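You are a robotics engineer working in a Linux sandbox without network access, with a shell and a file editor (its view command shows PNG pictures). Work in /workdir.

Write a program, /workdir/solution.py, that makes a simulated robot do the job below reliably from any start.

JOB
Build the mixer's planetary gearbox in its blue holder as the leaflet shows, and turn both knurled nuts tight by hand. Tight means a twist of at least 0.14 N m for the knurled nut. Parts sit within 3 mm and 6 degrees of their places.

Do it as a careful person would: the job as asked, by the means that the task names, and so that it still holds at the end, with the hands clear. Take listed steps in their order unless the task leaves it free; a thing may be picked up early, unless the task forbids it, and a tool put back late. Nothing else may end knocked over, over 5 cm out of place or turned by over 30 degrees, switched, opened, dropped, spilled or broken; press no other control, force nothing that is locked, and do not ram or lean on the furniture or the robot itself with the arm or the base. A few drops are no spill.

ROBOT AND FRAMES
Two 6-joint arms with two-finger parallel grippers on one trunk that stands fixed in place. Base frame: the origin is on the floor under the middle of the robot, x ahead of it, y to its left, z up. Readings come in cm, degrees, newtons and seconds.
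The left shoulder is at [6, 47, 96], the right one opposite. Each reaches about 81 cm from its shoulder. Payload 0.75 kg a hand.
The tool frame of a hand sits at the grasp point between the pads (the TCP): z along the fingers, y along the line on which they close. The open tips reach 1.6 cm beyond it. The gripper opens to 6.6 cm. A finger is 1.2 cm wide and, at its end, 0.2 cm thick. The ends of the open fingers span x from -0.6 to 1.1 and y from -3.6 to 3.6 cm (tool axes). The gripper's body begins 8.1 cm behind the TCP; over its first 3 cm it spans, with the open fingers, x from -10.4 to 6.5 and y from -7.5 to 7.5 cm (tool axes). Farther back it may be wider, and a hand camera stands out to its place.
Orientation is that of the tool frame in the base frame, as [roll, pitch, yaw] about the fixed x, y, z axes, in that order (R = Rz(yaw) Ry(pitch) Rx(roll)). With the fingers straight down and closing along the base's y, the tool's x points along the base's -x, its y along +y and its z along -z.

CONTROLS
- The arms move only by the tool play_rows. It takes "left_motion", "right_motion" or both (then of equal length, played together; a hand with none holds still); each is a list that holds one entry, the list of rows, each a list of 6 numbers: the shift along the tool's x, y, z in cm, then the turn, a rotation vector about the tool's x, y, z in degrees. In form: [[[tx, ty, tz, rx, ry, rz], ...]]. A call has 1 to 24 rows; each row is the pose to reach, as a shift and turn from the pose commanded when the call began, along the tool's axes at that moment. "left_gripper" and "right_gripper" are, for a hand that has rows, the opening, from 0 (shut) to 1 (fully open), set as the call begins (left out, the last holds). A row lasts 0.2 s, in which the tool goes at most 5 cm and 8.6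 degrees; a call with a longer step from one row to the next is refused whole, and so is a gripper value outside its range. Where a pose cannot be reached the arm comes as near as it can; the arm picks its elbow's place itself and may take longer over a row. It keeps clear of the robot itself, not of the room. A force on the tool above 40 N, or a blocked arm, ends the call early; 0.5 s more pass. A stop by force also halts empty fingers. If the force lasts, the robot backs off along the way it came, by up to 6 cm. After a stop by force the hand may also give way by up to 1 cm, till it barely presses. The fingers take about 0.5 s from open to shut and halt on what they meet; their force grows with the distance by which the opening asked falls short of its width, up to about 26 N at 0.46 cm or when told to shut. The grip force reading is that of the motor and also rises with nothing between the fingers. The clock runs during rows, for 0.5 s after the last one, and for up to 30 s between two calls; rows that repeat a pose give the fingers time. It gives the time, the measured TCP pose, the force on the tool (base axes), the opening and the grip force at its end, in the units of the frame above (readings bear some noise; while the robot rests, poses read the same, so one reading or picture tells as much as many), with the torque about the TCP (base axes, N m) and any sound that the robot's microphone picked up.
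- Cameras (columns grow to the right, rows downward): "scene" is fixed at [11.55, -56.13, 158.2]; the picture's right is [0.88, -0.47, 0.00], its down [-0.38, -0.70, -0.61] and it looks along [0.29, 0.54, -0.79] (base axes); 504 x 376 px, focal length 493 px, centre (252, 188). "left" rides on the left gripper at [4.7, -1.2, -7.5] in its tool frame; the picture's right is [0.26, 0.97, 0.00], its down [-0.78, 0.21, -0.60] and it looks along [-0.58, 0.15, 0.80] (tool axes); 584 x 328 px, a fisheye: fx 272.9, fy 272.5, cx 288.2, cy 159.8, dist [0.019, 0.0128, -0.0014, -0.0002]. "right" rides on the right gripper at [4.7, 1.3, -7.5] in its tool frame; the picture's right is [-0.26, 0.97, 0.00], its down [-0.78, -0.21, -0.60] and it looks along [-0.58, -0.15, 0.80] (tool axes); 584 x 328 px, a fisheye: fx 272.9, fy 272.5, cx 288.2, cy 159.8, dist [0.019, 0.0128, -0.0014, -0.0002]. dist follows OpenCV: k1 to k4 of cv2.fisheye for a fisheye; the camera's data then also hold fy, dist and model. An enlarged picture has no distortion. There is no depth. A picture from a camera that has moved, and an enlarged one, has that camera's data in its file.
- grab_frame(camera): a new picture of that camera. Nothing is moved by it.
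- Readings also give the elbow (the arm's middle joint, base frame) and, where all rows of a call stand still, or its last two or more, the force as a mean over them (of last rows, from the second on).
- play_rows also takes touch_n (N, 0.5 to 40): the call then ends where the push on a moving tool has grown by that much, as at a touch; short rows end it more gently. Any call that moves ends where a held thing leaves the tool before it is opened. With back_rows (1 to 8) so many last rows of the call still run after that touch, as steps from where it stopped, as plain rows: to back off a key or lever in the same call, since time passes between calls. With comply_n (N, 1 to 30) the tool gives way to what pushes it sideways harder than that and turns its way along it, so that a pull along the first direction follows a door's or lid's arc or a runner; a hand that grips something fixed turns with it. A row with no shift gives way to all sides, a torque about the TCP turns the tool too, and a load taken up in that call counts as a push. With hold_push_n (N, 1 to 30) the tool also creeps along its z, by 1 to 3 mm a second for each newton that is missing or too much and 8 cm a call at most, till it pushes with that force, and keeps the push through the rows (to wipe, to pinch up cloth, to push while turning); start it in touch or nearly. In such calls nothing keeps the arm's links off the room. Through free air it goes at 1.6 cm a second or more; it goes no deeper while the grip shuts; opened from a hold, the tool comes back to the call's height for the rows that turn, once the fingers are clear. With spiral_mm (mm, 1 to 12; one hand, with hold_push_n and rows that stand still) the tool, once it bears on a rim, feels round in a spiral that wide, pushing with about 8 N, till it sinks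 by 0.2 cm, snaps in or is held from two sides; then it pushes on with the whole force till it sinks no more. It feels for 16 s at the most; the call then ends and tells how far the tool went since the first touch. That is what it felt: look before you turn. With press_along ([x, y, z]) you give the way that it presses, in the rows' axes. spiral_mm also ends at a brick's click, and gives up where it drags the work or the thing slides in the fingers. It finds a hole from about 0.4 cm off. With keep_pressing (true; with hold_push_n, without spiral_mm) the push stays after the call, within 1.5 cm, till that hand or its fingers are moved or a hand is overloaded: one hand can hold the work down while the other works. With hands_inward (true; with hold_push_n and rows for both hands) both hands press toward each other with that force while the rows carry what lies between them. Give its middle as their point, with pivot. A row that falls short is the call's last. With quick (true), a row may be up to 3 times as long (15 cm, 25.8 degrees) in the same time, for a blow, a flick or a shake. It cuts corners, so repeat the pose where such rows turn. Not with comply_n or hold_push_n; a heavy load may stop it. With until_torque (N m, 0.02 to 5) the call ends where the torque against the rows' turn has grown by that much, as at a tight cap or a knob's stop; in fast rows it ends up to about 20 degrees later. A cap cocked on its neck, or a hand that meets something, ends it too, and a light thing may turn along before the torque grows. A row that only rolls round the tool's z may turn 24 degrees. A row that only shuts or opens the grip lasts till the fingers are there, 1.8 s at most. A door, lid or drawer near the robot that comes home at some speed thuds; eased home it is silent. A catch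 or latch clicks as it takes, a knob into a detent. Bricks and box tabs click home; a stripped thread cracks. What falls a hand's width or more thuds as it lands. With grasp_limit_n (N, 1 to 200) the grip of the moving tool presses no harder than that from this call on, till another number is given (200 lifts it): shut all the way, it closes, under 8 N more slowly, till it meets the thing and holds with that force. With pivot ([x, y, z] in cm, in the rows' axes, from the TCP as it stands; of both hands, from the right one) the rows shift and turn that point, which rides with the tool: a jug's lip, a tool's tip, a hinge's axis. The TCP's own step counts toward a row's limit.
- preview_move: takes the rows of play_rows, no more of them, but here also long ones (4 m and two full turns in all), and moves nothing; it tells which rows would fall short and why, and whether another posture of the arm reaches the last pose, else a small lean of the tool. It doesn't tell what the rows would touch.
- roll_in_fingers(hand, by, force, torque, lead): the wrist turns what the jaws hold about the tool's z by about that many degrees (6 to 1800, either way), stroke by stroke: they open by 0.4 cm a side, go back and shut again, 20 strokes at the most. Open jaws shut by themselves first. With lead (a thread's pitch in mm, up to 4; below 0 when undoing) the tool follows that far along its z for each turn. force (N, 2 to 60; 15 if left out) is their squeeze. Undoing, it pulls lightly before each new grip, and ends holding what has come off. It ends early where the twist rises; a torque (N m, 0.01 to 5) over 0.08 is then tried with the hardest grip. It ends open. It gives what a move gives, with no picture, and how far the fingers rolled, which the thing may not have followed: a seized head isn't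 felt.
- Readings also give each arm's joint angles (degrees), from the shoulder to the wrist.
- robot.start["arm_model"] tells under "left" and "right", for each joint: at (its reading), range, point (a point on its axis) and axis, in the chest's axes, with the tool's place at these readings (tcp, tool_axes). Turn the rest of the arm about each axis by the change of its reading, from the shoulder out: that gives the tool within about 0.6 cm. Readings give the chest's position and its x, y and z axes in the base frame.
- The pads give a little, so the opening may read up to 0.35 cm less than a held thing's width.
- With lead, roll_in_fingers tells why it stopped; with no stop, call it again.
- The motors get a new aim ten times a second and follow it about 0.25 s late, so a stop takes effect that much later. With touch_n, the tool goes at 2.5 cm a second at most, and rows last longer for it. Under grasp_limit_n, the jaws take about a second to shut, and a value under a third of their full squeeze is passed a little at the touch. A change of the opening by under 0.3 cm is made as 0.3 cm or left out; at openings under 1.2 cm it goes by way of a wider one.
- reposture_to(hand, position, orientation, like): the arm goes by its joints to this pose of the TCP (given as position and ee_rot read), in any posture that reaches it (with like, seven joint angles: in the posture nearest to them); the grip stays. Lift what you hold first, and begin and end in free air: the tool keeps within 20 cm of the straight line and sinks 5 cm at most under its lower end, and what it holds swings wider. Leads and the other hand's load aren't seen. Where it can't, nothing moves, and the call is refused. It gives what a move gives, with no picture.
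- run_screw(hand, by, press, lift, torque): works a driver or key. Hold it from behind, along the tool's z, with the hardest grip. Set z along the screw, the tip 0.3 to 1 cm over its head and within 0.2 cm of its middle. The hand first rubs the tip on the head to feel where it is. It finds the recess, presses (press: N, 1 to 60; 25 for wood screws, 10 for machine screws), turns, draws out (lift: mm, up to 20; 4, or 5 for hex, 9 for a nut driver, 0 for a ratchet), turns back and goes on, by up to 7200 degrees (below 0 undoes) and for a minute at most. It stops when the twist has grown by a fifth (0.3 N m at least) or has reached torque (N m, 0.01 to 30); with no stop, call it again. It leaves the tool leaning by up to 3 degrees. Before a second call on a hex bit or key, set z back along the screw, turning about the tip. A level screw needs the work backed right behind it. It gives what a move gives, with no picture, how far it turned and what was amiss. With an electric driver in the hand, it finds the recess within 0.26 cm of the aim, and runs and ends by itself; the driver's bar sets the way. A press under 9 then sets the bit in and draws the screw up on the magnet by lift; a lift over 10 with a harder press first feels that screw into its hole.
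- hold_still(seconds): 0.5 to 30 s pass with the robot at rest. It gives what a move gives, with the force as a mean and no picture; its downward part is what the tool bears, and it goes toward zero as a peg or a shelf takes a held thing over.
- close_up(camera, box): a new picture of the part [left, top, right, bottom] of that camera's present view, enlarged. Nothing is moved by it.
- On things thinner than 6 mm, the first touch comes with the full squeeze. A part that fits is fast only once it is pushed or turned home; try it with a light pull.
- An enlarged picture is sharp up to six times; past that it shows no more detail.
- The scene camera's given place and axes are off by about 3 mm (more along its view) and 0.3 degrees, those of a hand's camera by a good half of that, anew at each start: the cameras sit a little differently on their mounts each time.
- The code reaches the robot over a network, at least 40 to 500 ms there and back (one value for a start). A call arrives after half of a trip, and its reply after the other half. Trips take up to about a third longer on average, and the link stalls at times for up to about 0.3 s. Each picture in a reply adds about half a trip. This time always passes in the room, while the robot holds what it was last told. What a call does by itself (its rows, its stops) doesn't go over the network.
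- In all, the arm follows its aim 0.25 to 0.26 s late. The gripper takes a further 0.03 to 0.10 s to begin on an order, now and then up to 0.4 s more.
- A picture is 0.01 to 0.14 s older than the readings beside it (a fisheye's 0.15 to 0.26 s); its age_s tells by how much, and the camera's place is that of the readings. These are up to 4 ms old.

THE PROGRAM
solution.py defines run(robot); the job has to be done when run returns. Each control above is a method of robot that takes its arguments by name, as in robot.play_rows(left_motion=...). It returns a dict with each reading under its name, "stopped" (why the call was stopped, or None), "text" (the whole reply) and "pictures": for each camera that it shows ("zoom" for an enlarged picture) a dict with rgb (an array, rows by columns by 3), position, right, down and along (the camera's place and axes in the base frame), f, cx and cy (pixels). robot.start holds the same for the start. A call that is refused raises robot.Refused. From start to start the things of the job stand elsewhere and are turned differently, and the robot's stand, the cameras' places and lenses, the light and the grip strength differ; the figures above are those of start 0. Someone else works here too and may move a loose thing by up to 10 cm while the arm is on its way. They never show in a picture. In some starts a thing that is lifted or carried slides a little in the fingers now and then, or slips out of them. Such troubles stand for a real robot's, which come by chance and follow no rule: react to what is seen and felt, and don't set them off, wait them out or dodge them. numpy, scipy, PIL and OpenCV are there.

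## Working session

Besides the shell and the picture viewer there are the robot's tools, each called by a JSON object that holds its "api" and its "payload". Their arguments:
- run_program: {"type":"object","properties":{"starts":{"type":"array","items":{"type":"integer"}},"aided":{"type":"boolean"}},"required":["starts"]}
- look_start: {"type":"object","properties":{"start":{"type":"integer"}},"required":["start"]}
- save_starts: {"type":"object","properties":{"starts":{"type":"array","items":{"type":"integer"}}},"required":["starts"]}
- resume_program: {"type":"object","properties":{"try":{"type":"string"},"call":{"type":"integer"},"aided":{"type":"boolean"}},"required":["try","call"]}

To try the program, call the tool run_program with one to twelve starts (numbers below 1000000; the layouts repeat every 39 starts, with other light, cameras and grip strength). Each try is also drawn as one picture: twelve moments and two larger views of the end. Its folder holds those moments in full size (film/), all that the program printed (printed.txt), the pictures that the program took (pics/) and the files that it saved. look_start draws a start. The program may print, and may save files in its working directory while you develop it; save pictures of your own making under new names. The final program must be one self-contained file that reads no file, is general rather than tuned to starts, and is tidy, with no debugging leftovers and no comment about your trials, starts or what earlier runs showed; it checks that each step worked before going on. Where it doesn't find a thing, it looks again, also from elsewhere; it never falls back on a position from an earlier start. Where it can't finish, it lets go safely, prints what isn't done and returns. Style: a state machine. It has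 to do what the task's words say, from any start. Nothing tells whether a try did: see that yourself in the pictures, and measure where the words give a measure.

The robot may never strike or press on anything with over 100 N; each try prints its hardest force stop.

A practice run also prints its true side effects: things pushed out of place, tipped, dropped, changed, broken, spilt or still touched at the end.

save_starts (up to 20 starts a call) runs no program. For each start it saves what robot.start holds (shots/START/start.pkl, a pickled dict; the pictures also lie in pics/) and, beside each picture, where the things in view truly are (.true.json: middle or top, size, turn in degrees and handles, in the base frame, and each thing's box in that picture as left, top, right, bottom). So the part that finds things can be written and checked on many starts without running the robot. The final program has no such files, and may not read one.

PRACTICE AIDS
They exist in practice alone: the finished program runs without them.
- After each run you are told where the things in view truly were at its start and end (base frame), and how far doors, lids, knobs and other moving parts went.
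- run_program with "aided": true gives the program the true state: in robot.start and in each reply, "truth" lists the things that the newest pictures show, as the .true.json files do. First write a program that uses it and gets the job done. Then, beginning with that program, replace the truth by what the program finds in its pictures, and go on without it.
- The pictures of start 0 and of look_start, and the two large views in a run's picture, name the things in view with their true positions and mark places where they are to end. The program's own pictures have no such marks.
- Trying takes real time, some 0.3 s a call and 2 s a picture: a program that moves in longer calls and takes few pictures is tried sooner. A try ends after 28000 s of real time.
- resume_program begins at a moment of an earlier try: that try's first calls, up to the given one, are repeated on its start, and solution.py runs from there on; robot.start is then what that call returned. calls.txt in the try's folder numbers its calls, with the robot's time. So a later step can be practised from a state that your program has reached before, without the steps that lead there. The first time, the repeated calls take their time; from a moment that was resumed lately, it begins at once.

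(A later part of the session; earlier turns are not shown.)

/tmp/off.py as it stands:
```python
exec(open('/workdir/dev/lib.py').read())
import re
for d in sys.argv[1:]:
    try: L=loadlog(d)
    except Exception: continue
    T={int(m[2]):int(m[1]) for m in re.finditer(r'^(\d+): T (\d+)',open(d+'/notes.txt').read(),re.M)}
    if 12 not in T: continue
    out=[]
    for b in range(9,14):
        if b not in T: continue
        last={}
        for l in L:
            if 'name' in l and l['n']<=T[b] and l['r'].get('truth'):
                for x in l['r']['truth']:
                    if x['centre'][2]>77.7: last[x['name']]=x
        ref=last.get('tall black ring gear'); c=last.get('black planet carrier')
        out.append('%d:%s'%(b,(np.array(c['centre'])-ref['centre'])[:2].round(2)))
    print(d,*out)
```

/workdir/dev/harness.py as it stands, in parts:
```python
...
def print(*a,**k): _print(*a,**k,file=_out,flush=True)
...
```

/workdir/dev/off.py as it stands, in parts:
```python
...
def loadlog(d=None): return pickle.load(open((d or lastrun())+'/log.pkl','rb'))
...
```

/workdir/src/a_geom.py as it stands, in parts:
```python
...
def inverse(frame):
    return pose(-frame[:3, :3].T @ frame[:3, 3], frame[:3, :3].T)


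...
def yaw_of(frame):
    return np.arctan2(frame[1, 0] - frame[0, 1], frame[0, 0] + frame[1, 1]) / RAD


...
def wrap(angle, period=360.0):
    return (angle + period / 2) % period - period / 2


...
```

View /workdir/v/a.png

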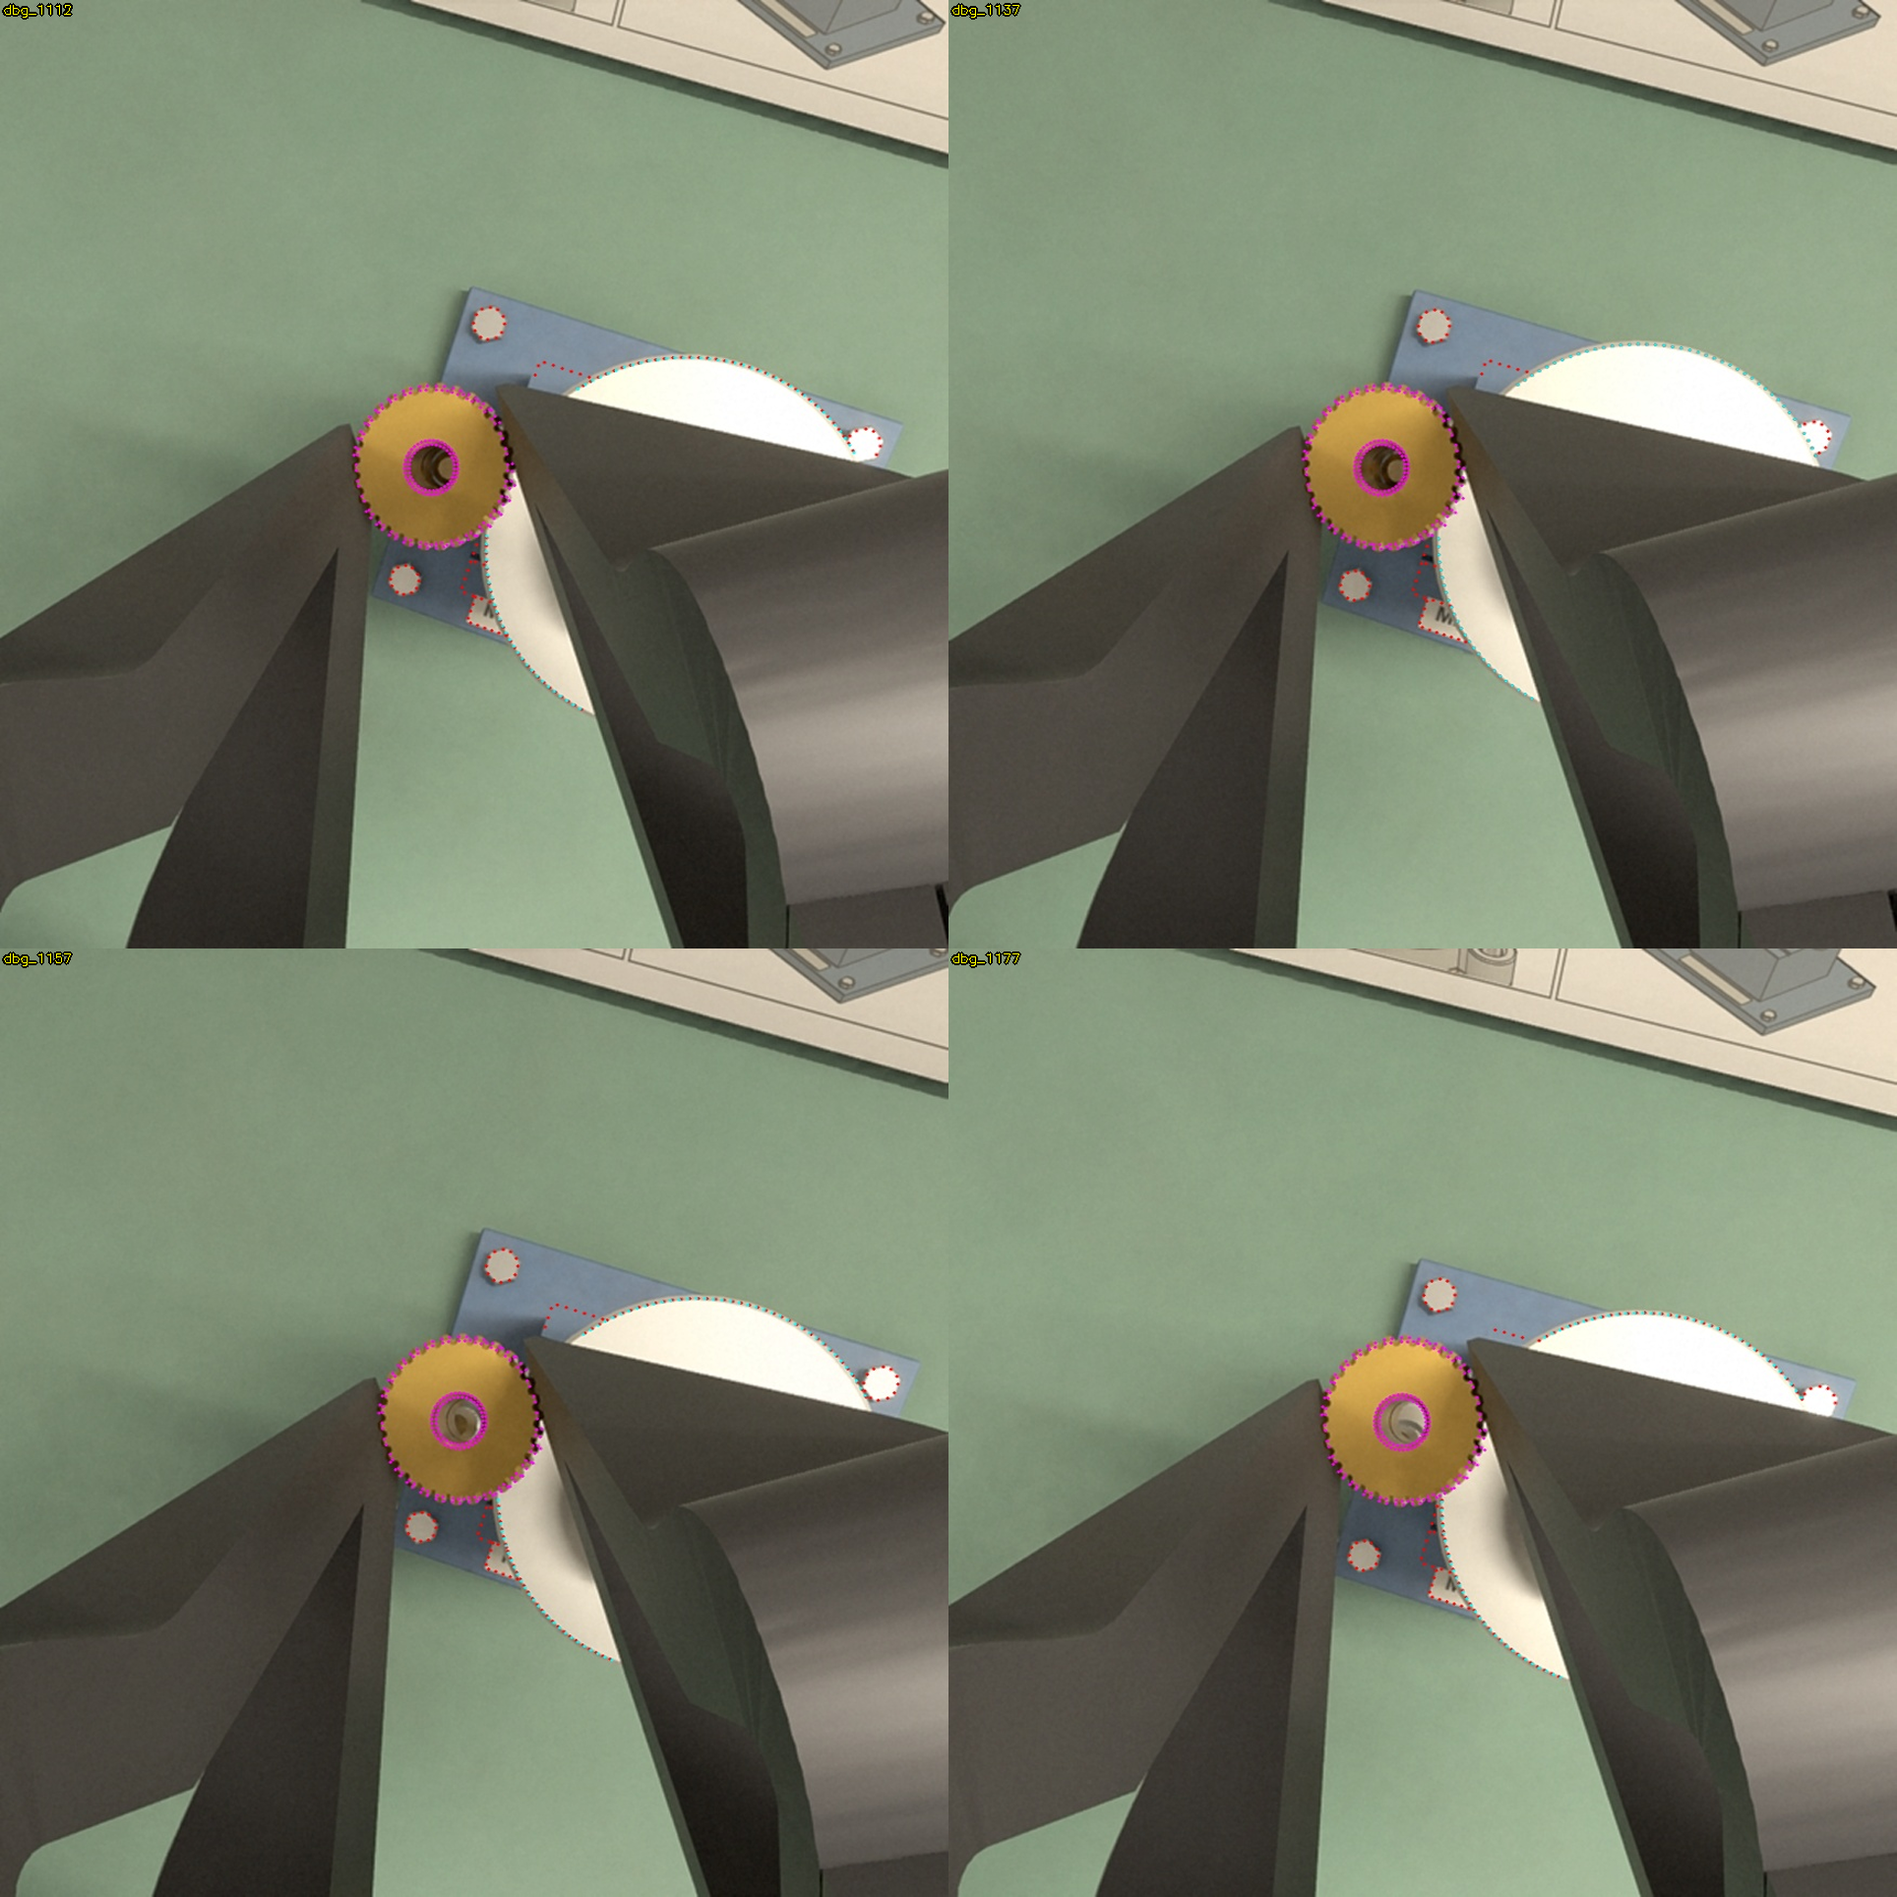

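```bash
cd /workdir; d=runs/042_start39; python3 - <<'E'
exec(open('/workdir/dev/lib.py').read())
d='runs/042_start39'
L=loadlog(d); last=None
for l in L:
    if 'r' in l and l['r'].get('truth') and 1060<l['n']<1190:
        print(l['n'],[(x['name'][-8:],x['centre'],x['yaw'],x['tilt']) for x in l['r']['truth'] if x['name'] in('gearbox housing','knurled nut','gearbox end cover')])
    if 'fit' in l and 1060<l['fit']<1190 and l['bodies'][0][0]=='HOLDER':
        H=l['bodies'][0][1]; h=inverse(H)@l['bodies'][1][1]; print('   ',l['fit'],'believed housing in holder',h[:3,3],'%.1f'%wrap(yaw_of(h),180),'holder yaw %.1f'%yaw_of(H))
E
```

```text
1061 [(' housing', [55.1, -4.5, 80.2], -93.0, 0), ('nd cover', [55.1, -4.6, 83.2], 87.0, 0)]
1062 [(' housing', [55.1, -4.5, 80.2], -92.0, 0), ('nd cover', [55.1, -4.6, 83.2], 87.0, 0)]
1063 [(' housing', [55.1, -4.5, 80.2], -92.0, 0), ('nd cover', [55.1, -4.6, 83.2], 87.0, 0)]
1064 [(' housing', [55.1, -4.5, 80.2], -92.0, 0), ('nd cover', [55.1, -4.6, 83.3], 88.0, 0)]
1065 [(' housing', [55.1, -4.5, 80.2], -93.0, 0), ('nd cover', [55.1, -4.5, 83.2], 87.0, 0)]
1066 [(' housing', [55.1, -4.5, 80.2], -92.0, 0), ('nd cover', [55.1, -4.5, 83.2], 87.0, 0)]
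1067 [(' housing', [55.1, -4.5, 80.2], -92.0, 0), ('nd cover', [55.1, -4.5, 83.2], 87.0, 0)]
1068 [(' housing', [55.1, -4.5, 80.2], -92.0, 0), ('nd cover', [55.1, -4.5, 83.2], 87.0, 0)]
1069 [(' housing', [55.1, -4.5, 80.2], -92.0, 0), ('nd cover', [55.1, -4.5, 83.2], 87.0, 0)]
1070 [(' housing', [55.1, -4.5, 80.2], -92.0, 0), ('nd cover', [55.1, -4.5, 83.2], 87.0, 0)]
    1070 believed housing in holder [0.12 0.03 2.4 ] -3.0 holder yaw -0.2
1071 [(' housing', [55.1, -4.5, 80.2], -92.0, 0), ('nd cover', [55.1, -4.5, 83.2], 87.0, 0)]
1072 [(' housing', [55.1, -4.5, 80.2], -92.0, 0), ('nd cover', [55.1, -4.5, 83.2], 87.0, 0)]
1073 [(' housing', [55.1, -4.5, 80.2], -92.0, 0), ('nd cover', [55.1, -4.5, 83.2], 87.0, 0)]
1074 [(' housing', [55.1, -4.5, 80.2], -92.0, 0), ('nd cover', [55.1, -4.5, 83.2], 87.0, 0)]
1075 [(' housing', [55.1, -4.5, 80.2], -92.0, 0), ('nd cover', [55.1, -4.5, 83.2], 87.0, 0)]
1076 [(' housing', [55.1, -4.5, 80.2], -92.0, 0), ('nd cover', [55.1, -4.5, 83.2], 87.0, 0)]
1077 [(' housing', [55.1, -4.5, 80.2], -92.0, 0), ('nd cover', [55.1, -4.5, 83.2], 87.0, 0)]
1078 [(' housing', [55.1, -4.5, 80.2], -92.0, 0), ('nd cover', [55.1, -4.5, 83.2], 87.0, 0)]
1079 [(' housing', [55.1, -4.5, 80.2], -92.0, 0), ('nd cover', [55.1, -4.5, 83.2], 87.0, 0)]
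1080 [(' housing', [55.1, -4.5, 80.2], -92.0, 0), ('nd cover', [55.1, -4.5, 83.2], 87.0, 0)]
1081 [(' housing', [55.1, -4.5, 80.2], -92.0, 0), ('nd cover', [55.1, -4.5, 83.2], 87.0, 0)]
1082 [(' housing', [55.1, -4.5, 80.2], -92.0, 0), ('nd cover', [55.1, -4.5, 83.2], 87.0, 0)]
1083 [(' housing', [55.1, -4.5, 80.2], -92.0, 0), ('nd cover', [55.1, -4.5, 83.2], 87.0, 0)]
1084 [(' housing', [55.1, -4.5, 80.2], -92.0, 0), ('nd cover', [55.1, -4.5, 83.2], 87.0, 0)]
1085 [(' housing', [55.1, -4.5, 80.2], -92.0, 0), ('nd cover', [55.1, -4.5, 83.2], 87.0, 0)]
1086 [(' housing', [55.1, -4.5, 80.2], -92.0, 0), ('nd cover', [55.1, -4.5, 83.2], 87.0, 0)]
1087 [(' housing', [55.1, -4.5, 80.2], -92.0, 0), ('nd cover', [55.1, -4.5, 83.2], 87.0, 0)]
1088 [(' housing', [55.1, -4.5, 80.2], -92.0, 0), ('nd cover', [55.1, -4.5, 83.2], 87.0, 0)]
1089 [(' housing', [55.1, -4.5, 80.2], -92.0, 0), ('nd cover', [55.1, -4.5, 83.2], 87.0, 0)]
1090 [(' housing', [55.1, -4.5, 80.2], -92.0, 0), ('nd cover', [55.1, -4.5, 83.2], 87.0, 0)]
1091 [(' housing', [55.1, -4.5, 80.2], -92.0, 0), ('nd cover', [55.1, -4.5, 83.2], 87.0, 0)]
    1091 believed housing in holder [0.12 0.03 2.4 ] -3.3 holder yaw -0.2
1092 [(' housing', [55.1, -4.5, 80.2], -92.0, 0), ('nd cover', [55.1, -4.5, 83.2], 87.0, 0)]
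1093 [(' housing', [55.1, -4.5, 80.2], -92.0, 0), ('nd cover', [55.1, -4.5, 83.2], 87.0, 0)]
1094 [(' housing', [55.1, -4.5, 80.2], -92.0, 0), ('nd cover', [55.1, -4.5, 83.2], 87.0, 0)]
1095 [(' housing', [55.1, -4.5, 80.2], -92.0, 0), ('nd cover', [55.1, -4.5, 83.2], 87.0, 0)]
1096 [(' housing', [55.1, -4.5, 80.2], -92.0, 0), ('nd cover', [55.1, -4.5, 83.2], 87.0, 0)]
1097 [(' housing', [55.1, -4.5, 80.2], -92.0, 0), ('nd cover', [55.1, -4.5, 83.2], 87.0, 0)]
1098 [(' housing', [55.1, -4.5, 80.2], -92.0, 0), ('nd cover', [55.1, -4.5, 83.2], 87.0, 0)]
1099 [(' housing', [55.1, -4.5, 80.2], -92.0, 0), ('nd cover', [55.1, -4.5, 83.2], 87.0, 0)]
1100 [(' housing', [55.1, -4.5, 80.2], -92.0, 0), ('nd cover', [55.1, -4.5, 83.2], 87.0, 0)]
    1100 believed housing in holder [0.12 0.03 2.4 ] -3.3 holder yaw -0.2
1101 [(' housing', [55.1, -4.5, 80.2], -92.0, 0), ('nd cover', [55.1, -4.5, 83.2], 87.0, 0)]
1102 [(' housing', [55.1, -4.6, 80.2], -91.0, 1), ('nd cover', [55.0, -4.6, 83.3], 88.0, 1)]
1103 [(' housing', [55.1, -4.6, 80.2], -91.0, 1), ('nd cover', [55.0, -4.6, 83.3], 88.0, 1)]
1104 [(' housing', [55.1, -4.5, 80.2], -91.0, 1), ('nd cover', [55.1, -4.5, 83.3], 88.0, 1)]
1105 [(' housing', [55.1, -4.5, 80.2], -91.0, 0), ('nd cover', [55.1, -4.5, 83.3], 88.0, 0)]
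1106 [(' housing', [55.1, -4.5, 80.2], -91.0, 0), ('nd cover', [55.1, -4.5, 83.2], 88.0, 0)]
1107 [(' housing', [55.1, -4.5, 80.2], -91.0, 0), ('nd cover', [55.0, -4.5, 83.2], 88.0, 0)]
1108 [(' housing', [55.1, -4.5, 80.2], -91.0, 0), ('nd cover', [55.0, -4.5, 83.2], 88.0, 0)]
1109 [(' housing', [55.1, -4.5, 80.2], -91.0, 0), ('nd cover', [55.0, -4.5, 83.2], 88.0, 0)]
1110 [(' housing', [55.1, -4.5, 80.2], -91.0, 0), ('nd cover', [55.0, -4.5, 83.2], 88.0, 0)]
1111 [(' housing', [55.1, -4.5, 80.2], -91.0, 0), ('nd cover', [55.0, -4.5, 83.2], 88.0, 0)]
1112 [(' housing', [55.1, -4.5, 80.2], -91.0, 0), ('nd cover', [55.0, -4.5, 83.2], 88.0, 0)]
    1112 believed housing in holder [0.12 0.03 2.4 ] -3.3 holder yaw -0.2
1113 [(' housing', [55.1, -4.5, 80.2], -90.0, 0), ('nd cover', [55.0, -4.5, 83.2], 90.0, 0)]
1114 [(' housing', [55.1, -4.5, 80.2], -90.0, 0), ('nd cover', [55.0, -4.5, 83.2], 90.0, 0)]
1115 [(' housing', [55.1, -4.5, 80.2], -90.0, 0), ('nd cover', [55.0, -4.5, 83.2], 90.0, 0)]
1116 [(' housing', [55.1, -4.5, 80.2], -90.0, 0), ('nd cover', [55.0, -4.5, 83.2], 90.0, 0)]
1117 [(' housing', [55.1, -4.5, 80.2], -90.0, 0), ('nd cover', [55.0, -4.5, 83.2], 90.0, 0)]
1118 [(' housing', [55.1, -4.5, 80.2], -90.0, 0), ('nd cover', [55.0, -4.5, 83.2], 90.0, 0)]
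1119 [(' housing', [55.1, -4.5, 80.2], -90.0, 0), ('nd cover', [55.0, -4.5, 83.2], 90.0, 0)]
1120 [(' housing', [55.1, -4.5, 80.2], -90.0, 0), ('nd cover', [55.0, -4.5, 83.2], 90.0, 0)]
    1120 believed housing in holder [0.12 0.02 2.4 ] -3.3 holder yaw -0.2
1121 [(' housing', [55.1, -4.5, 80.2], -90.0, 0), ('nd cover', [55.0, -4.5, 83.2], 90.0, 0)]
1122 [(' housing', [55.1, -4.5, 80.2], -90.0, 0), ('nd cover', [55.0, -4.5, 83.2], 90.0, 0)]
1123 [(' housing', [55.1, -4.5, 80.2], -90.0, 0), ('nd cover', [55.0, -4.5, 83.2], 90.0, 0)]
1124 [(' housing', [55.1, -4.5, 80.2], -90.0, 0), ('nd cover', [55.0, -4.5, 83.2], 90.0, 0)]
1125 [(' housing', [55.1, -4.5, 80.2], -90.0, 0), ('nd cover', [55.0, -4.5, 83.2], 90.0, 0)]
1126 [(' housing', [55.1, -4.5, 80.2], -90.0, 0), ('nd cover', [55.0, -4.5, 83.2], 90.0, 0)]
1127 [(' housing', [55.1, -4.5, 80.2], -90.0, 0), ('nd cover', [55.0, -4.5, 83.2], 90.0, 0)]
1128 [(' housing', [55.1, -4.5, 80.2], -90.0, 0), ('nd cover', [55.0, -4.5, 83.2], 90.0, 0)]
1129 [(' housing', [55.1, -4.5, 80.2], -88.0, 0), ('nd cover', [55.0, -4.5, 83.3], 91.0, 0)]
1130 [(' housing', [55.1, -4.5, 80.2], -89.0, 0), ('nd cover', [55.0, -4.5, 83.3], 91.0, 0)]
1131 [(' housing', [55.1, -4.5, 80.2], -88.0, 0), ('nd cover', [55.0, -4.5, 83.3], 91.0, 0)]
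1132 [(' housing', [55.1, -4.5, 80.2], -88.0, 0), ('nd cover', [55.0, -4.5, 83.2], 91.0, 0)]
1133 [(' housing', [55.1, -4.5, 80.2], -88.0, 0), ('nd cover', [55.0, -4.5, 83.2], 91.0, 0)]
1134 [(' housing', [55.1, -4.5, 80.2], -89.0, 0), ('nd cover', [55.0, -4.5, 83.2], 91.0, 0)]
1135 [(' housing', [55.1, -4.5, 80.2], -89.0, 0), ('nd cover', [55.0, -4.5, 83.2], 91.0, 0)]
1136 [(' housing', [55.1, -4.5, 80.2], -89.0, 0), ('nd cover', [55.0, -4.5, 83.2], 91.0, 0)]
1137 [(' housing', [55.1, -4.5, 80.2], -89.0, 0), ('nd cover', [55.0, -4.5, 83.2], 91.0, 0)]
    1137 believed housing in holder [0.11 0.02 2.4 ] -3.3 holder yaw -0.2
1138 [(' housing', [55.1, -4.4, 80.2], -88.0, 0), ('nd cover', [55.1, -4.4, 83.2], 91.0, 0)]
1139 [(' housing', [55.1, -4.4, 80.2], -88.0, 0), ('nd cover', [55.1, -4.4, 83.2], 91.0, 0)]
1140 [(' housing', [55.1, -4.4, 80.2], -88.0, 0), ('nd cover', [55.1, -4.4, 83.2], 91.0, 0)]
1141 [(' housing', [55.1, -4.4, 80.2], -88.0, 0), ('nd cover', [55.1, -4.4, 83.2], 91.0, 0)]
1142 [(' housing', [55.1, -4.4, 80.2], -88.0, 0), ('nd cover', [55.1, -4.4, 83.2], 91.0, 0)]
1143 [(' housing', [55.1, -4.4, 80.2], -88.0, 0), ('nd cover', [55.1, -4.4, 83.2], 91.0, 0)]
1144 [(' housing', [55.1, -4.4, 80.2], -88.0, 0), ('nd cover', [55.1, -4.4, 83.2], 91.0, 0)]
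    1144 believed housing in holder [0.11 0.02 2.4 ] -3.3 holder yaw -0.2
1145 [(' housing', [55.1, -4.4, 80.2], -88.0, 0), ('nd cover', [55.1, -4.4, 83.2], 91.0, 0)]
1146 [(' housing', [55.1, -4.4, 80.2], -88.0, 0), ('nd cover', [55.1, -4.4, 83.2], 91.0, 0)]
1147 [(' housing', [55.1, -4.4, 80.2], -88.0, 0), ('nd cover', [55.1, -4.4, 83.2], 91.0, 0)]
1148 [(' housing', [55.1, -4.4, 80.2], -88.0, 0), ('nd cover', [55.1, -4.4, 83.2], 91.0, 0)]
1149 [(' housing', [55.1, -4.4, 80.2], -88.0, 0), ('nd cover', [55.1, -4.4, 83.2], 91.0, 0)]
1150 [(' housing', [55.1, -4.4, 80.2], -88.0, 0), ('nd cover', [55.1, -4.4, 83.3], 91.0, 0)]
1151 [(' housing', [55.1, -4.5, 80.2], -88.0, 0), ('nd cover', [55.1, -4.4, 83.2], 91.0, 0)]
1152 [(' housing', [55.1, -4.5, 80.2], -88.0, 0), ('nd cover', [55.1, -4.4, 83.2], 91.0, 0)]
1153 [(' housing', [55.1, -4.5, 80.2], -88.0, 0), ('nd cover', [55.1, -4.4, 83.2], 91.0, 0)]
1154 [(' housing', [55.1, -4.5, 80.2], -88.0, 0), ('nd cover', [55.1, -4.4, 83.2], 91.0, 0)]
1155 [(' housing', [55.1, -4.5, 80.2], -88.0, 0), ('nd cover', [55.1, -4.4, 83.2], 91.0, 0)]
1156 [(' housing', [55.1, -4.5, 80.2], -88.0, 0), ('nd cover', [55.1, -4.4, 83.2], 91.0, 0)]
1157 [(' housing', [55.1, -4.5, 80.2], -88.0, 0), ('nd cover', [55.1, -4.4, 83.2], 91.0, 0)]
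    1157 believed housing in holder [0.11 0.02 2.4 ] -3.3 holder yaw -0.2
1158 [(' housing', [55.1, -4.5, 80.2], -88.0, 0), ('nd cover', [55.1, -4.4, 83.2], 91.0, 0)]
1159 [(' housing', [55.1, -4.5, 80.2], -88.0, 0), ('nd cover', [55.1, -4.4, 83.2], 91.0, 0)]
1160 [(' housing', [55.1, -4.5, 80.2], -88.0, 0), ('nd cover', [55.1, -4.4, 83.2], 91.0, 0)]
1161 [(' housing', [55.1, -4.5, 80.2], -88.0, 0), ('nd cover', [55.1, -4.4, 83.2], 91.0, 0)]
1162 [(' housing', [55.1, -4.5, 80.2], -88.0, 0), ('nd cover', [55.1, -4.4, 83.2], 91.0, 0)]
    1162 believed housing in holder [0.11 0.02 2.4 ] -3.3 holder yaw -0.2
1163 [(' housing', [55.1, -4.5, 80.2], -88.0, 0), ('nd cover', [55.1, -4.4, 83.2], 91.0, 0)]
1164 [(' housing', [55.1, -4.5, 80.2], -88.0, 0), ('nd cover', [55.1, -4.4, 83.2], 91.0, 0)]
1165 [(' housing', [55.1, -4.5, 80.2], -88.0, 0), ('nd cover', [55.1, -4.4, 83.2], 91.0, 0)]
1166 [(' housing', [55.1, -4.5, 80.2], -88.0, 0), ('nd cover', [55.1, -4.4, 83.2], 91.0, 0)]
1167 [(' housing', [55.1, -4.5, 80.2], -88.0, 0), ('nd cover', [55.1, -4.4, 83.2], 91.0, 0)]
1168 [(' housing', [55.1, -4.5, 80.2], -88.0, 0), ('nd cover', [55.1, -4.4, 83.2], 91.0, 0)]
1169 [(' housing', [55.1, -4.5, 80.2], -88.0, 0), ('nd cover', [55.1, -4.4, 83.2], 91.0, 0)]
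1170 [(' housing', [55.1, -4.5, 80.2], -88.0, 0), ('nd cover', [55.1, -4.4, 83.2], 91.0, 0)]
1171 [(' housing', [55.1, -4.5, 80.2], -88.0, 0), ('nd cover', [55.1, -4.4, 83.2], 91.0, 0)]
1172 [(' housing', [55.1, -4.5, 80.2], -88.0, 0), ('nd cover', [55.1, -4.4, 83.2], 91.0, 0)]
1173 [(' housing', [55.1, -4.4, 80.2], -88.0, 0), ('nd cover', [55.1, -4.4, 83.2], 91.0, 0)]
1174 [(' housing', [55.1, -4.4, 80.2], -88.0, 0), ('nd cover', [55.1, -4.4, 83.2], 91.0, 0)]
1175 [(' housing', [55.1, -4.4, 80.2], -88.0, 0), ('nd cover', [55.1, -4.4, 83.2], 91.0, 0)]
1176 [(' housing', [55.1, -4.4, 80.2], -88.0, 0), ('nd cover', [55.1, -4.4, 83.3], 91.0, 0)]
1177 [(' housing', [55.1, -4.4, 80.2], -88.0, 0), ('nd cover', [55.1, -4.4, 83.3], 91.0, 0)]
    1177 believed housing in holder [0.11 0.02 2.4 ] -3.3 holder yaw -0.2
1178 [(' housing', [55.1, -4.5, 80.2], -88.0, 0), ('nd cover', [55.1, -4.4, 83.2], 91.0, 0)]
1179 [(' housing', [55.1, -4.5, 80.2], -88.0, 0), ('nd cover', [55.1, -4.4, 83.2], 91.0, 0)]
1180 [(' housing', [55.1, -4.5, 80.2], -88.0, 0), ('nd cover', [55.1, -4.4, 83.2], 91.0, 0)]
1181 [(' housing', [55.1, -4.5, 80.2], -88.0, 0), ('nd cover', [55.1, -4.4, 83.2], 91.0, 0)]
1182 [(' housing', [55.1, -4.5, 80.2], -88.0, 0), ('nd cover', [55.1, -4.4, 83.2], 91.0, 0)]
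    1182 believed housing in holder [0.11 0.02 2.4 ] -3.3 holder yaw -0.2
1183 [(' housing', [55.1, -4.5, 80.2], -88.0, 0), ('nd cover', [55.1, -4.4, 83.2], 91.0, 0)]
1184 [(' housing', [55.1, -4.5, 80.2], -88.0, 0), ('nd cover', [55.1, -4.4, 83.2], 91.0, 0)]
1185 [(' housing', [55.1, -4.5, 80.2], -88.0, 0), ('nd cover', [55.1, -4.4, 83.2], 91.0, 0)]
1186 [(' housing', [55.1, -4.5, 80.2], -88.0, 0), ('nd cover', [55.1, -4.4, 83.2], 91.0, 0)]
    1186 believed housing in holder [ 0.1 -0.   2.4] -3.2 holder yaw -0.2
1187 [(' housing', [55.1, -4.5, 80.2], -88.0, 0), ('nd cover', [55.1, -4.4, 83.2], 91.0, 0)]
1188 [(' housing', [55.1, -4.5, 80.2], -88.0, 0), ('nd cover', [55.1, -4.4, 83.2], 91.0, 0)]
1189 [(' housing', [55.1, -4.5, 80.2], -88.0, 0), ('nd cover', [55.1, -4.4, 83.2], 91.0, 0)]
    1189 believed housing in holder [ 0.1  -0.01  2.4 ] -2.7 holder yaw -0.2
```

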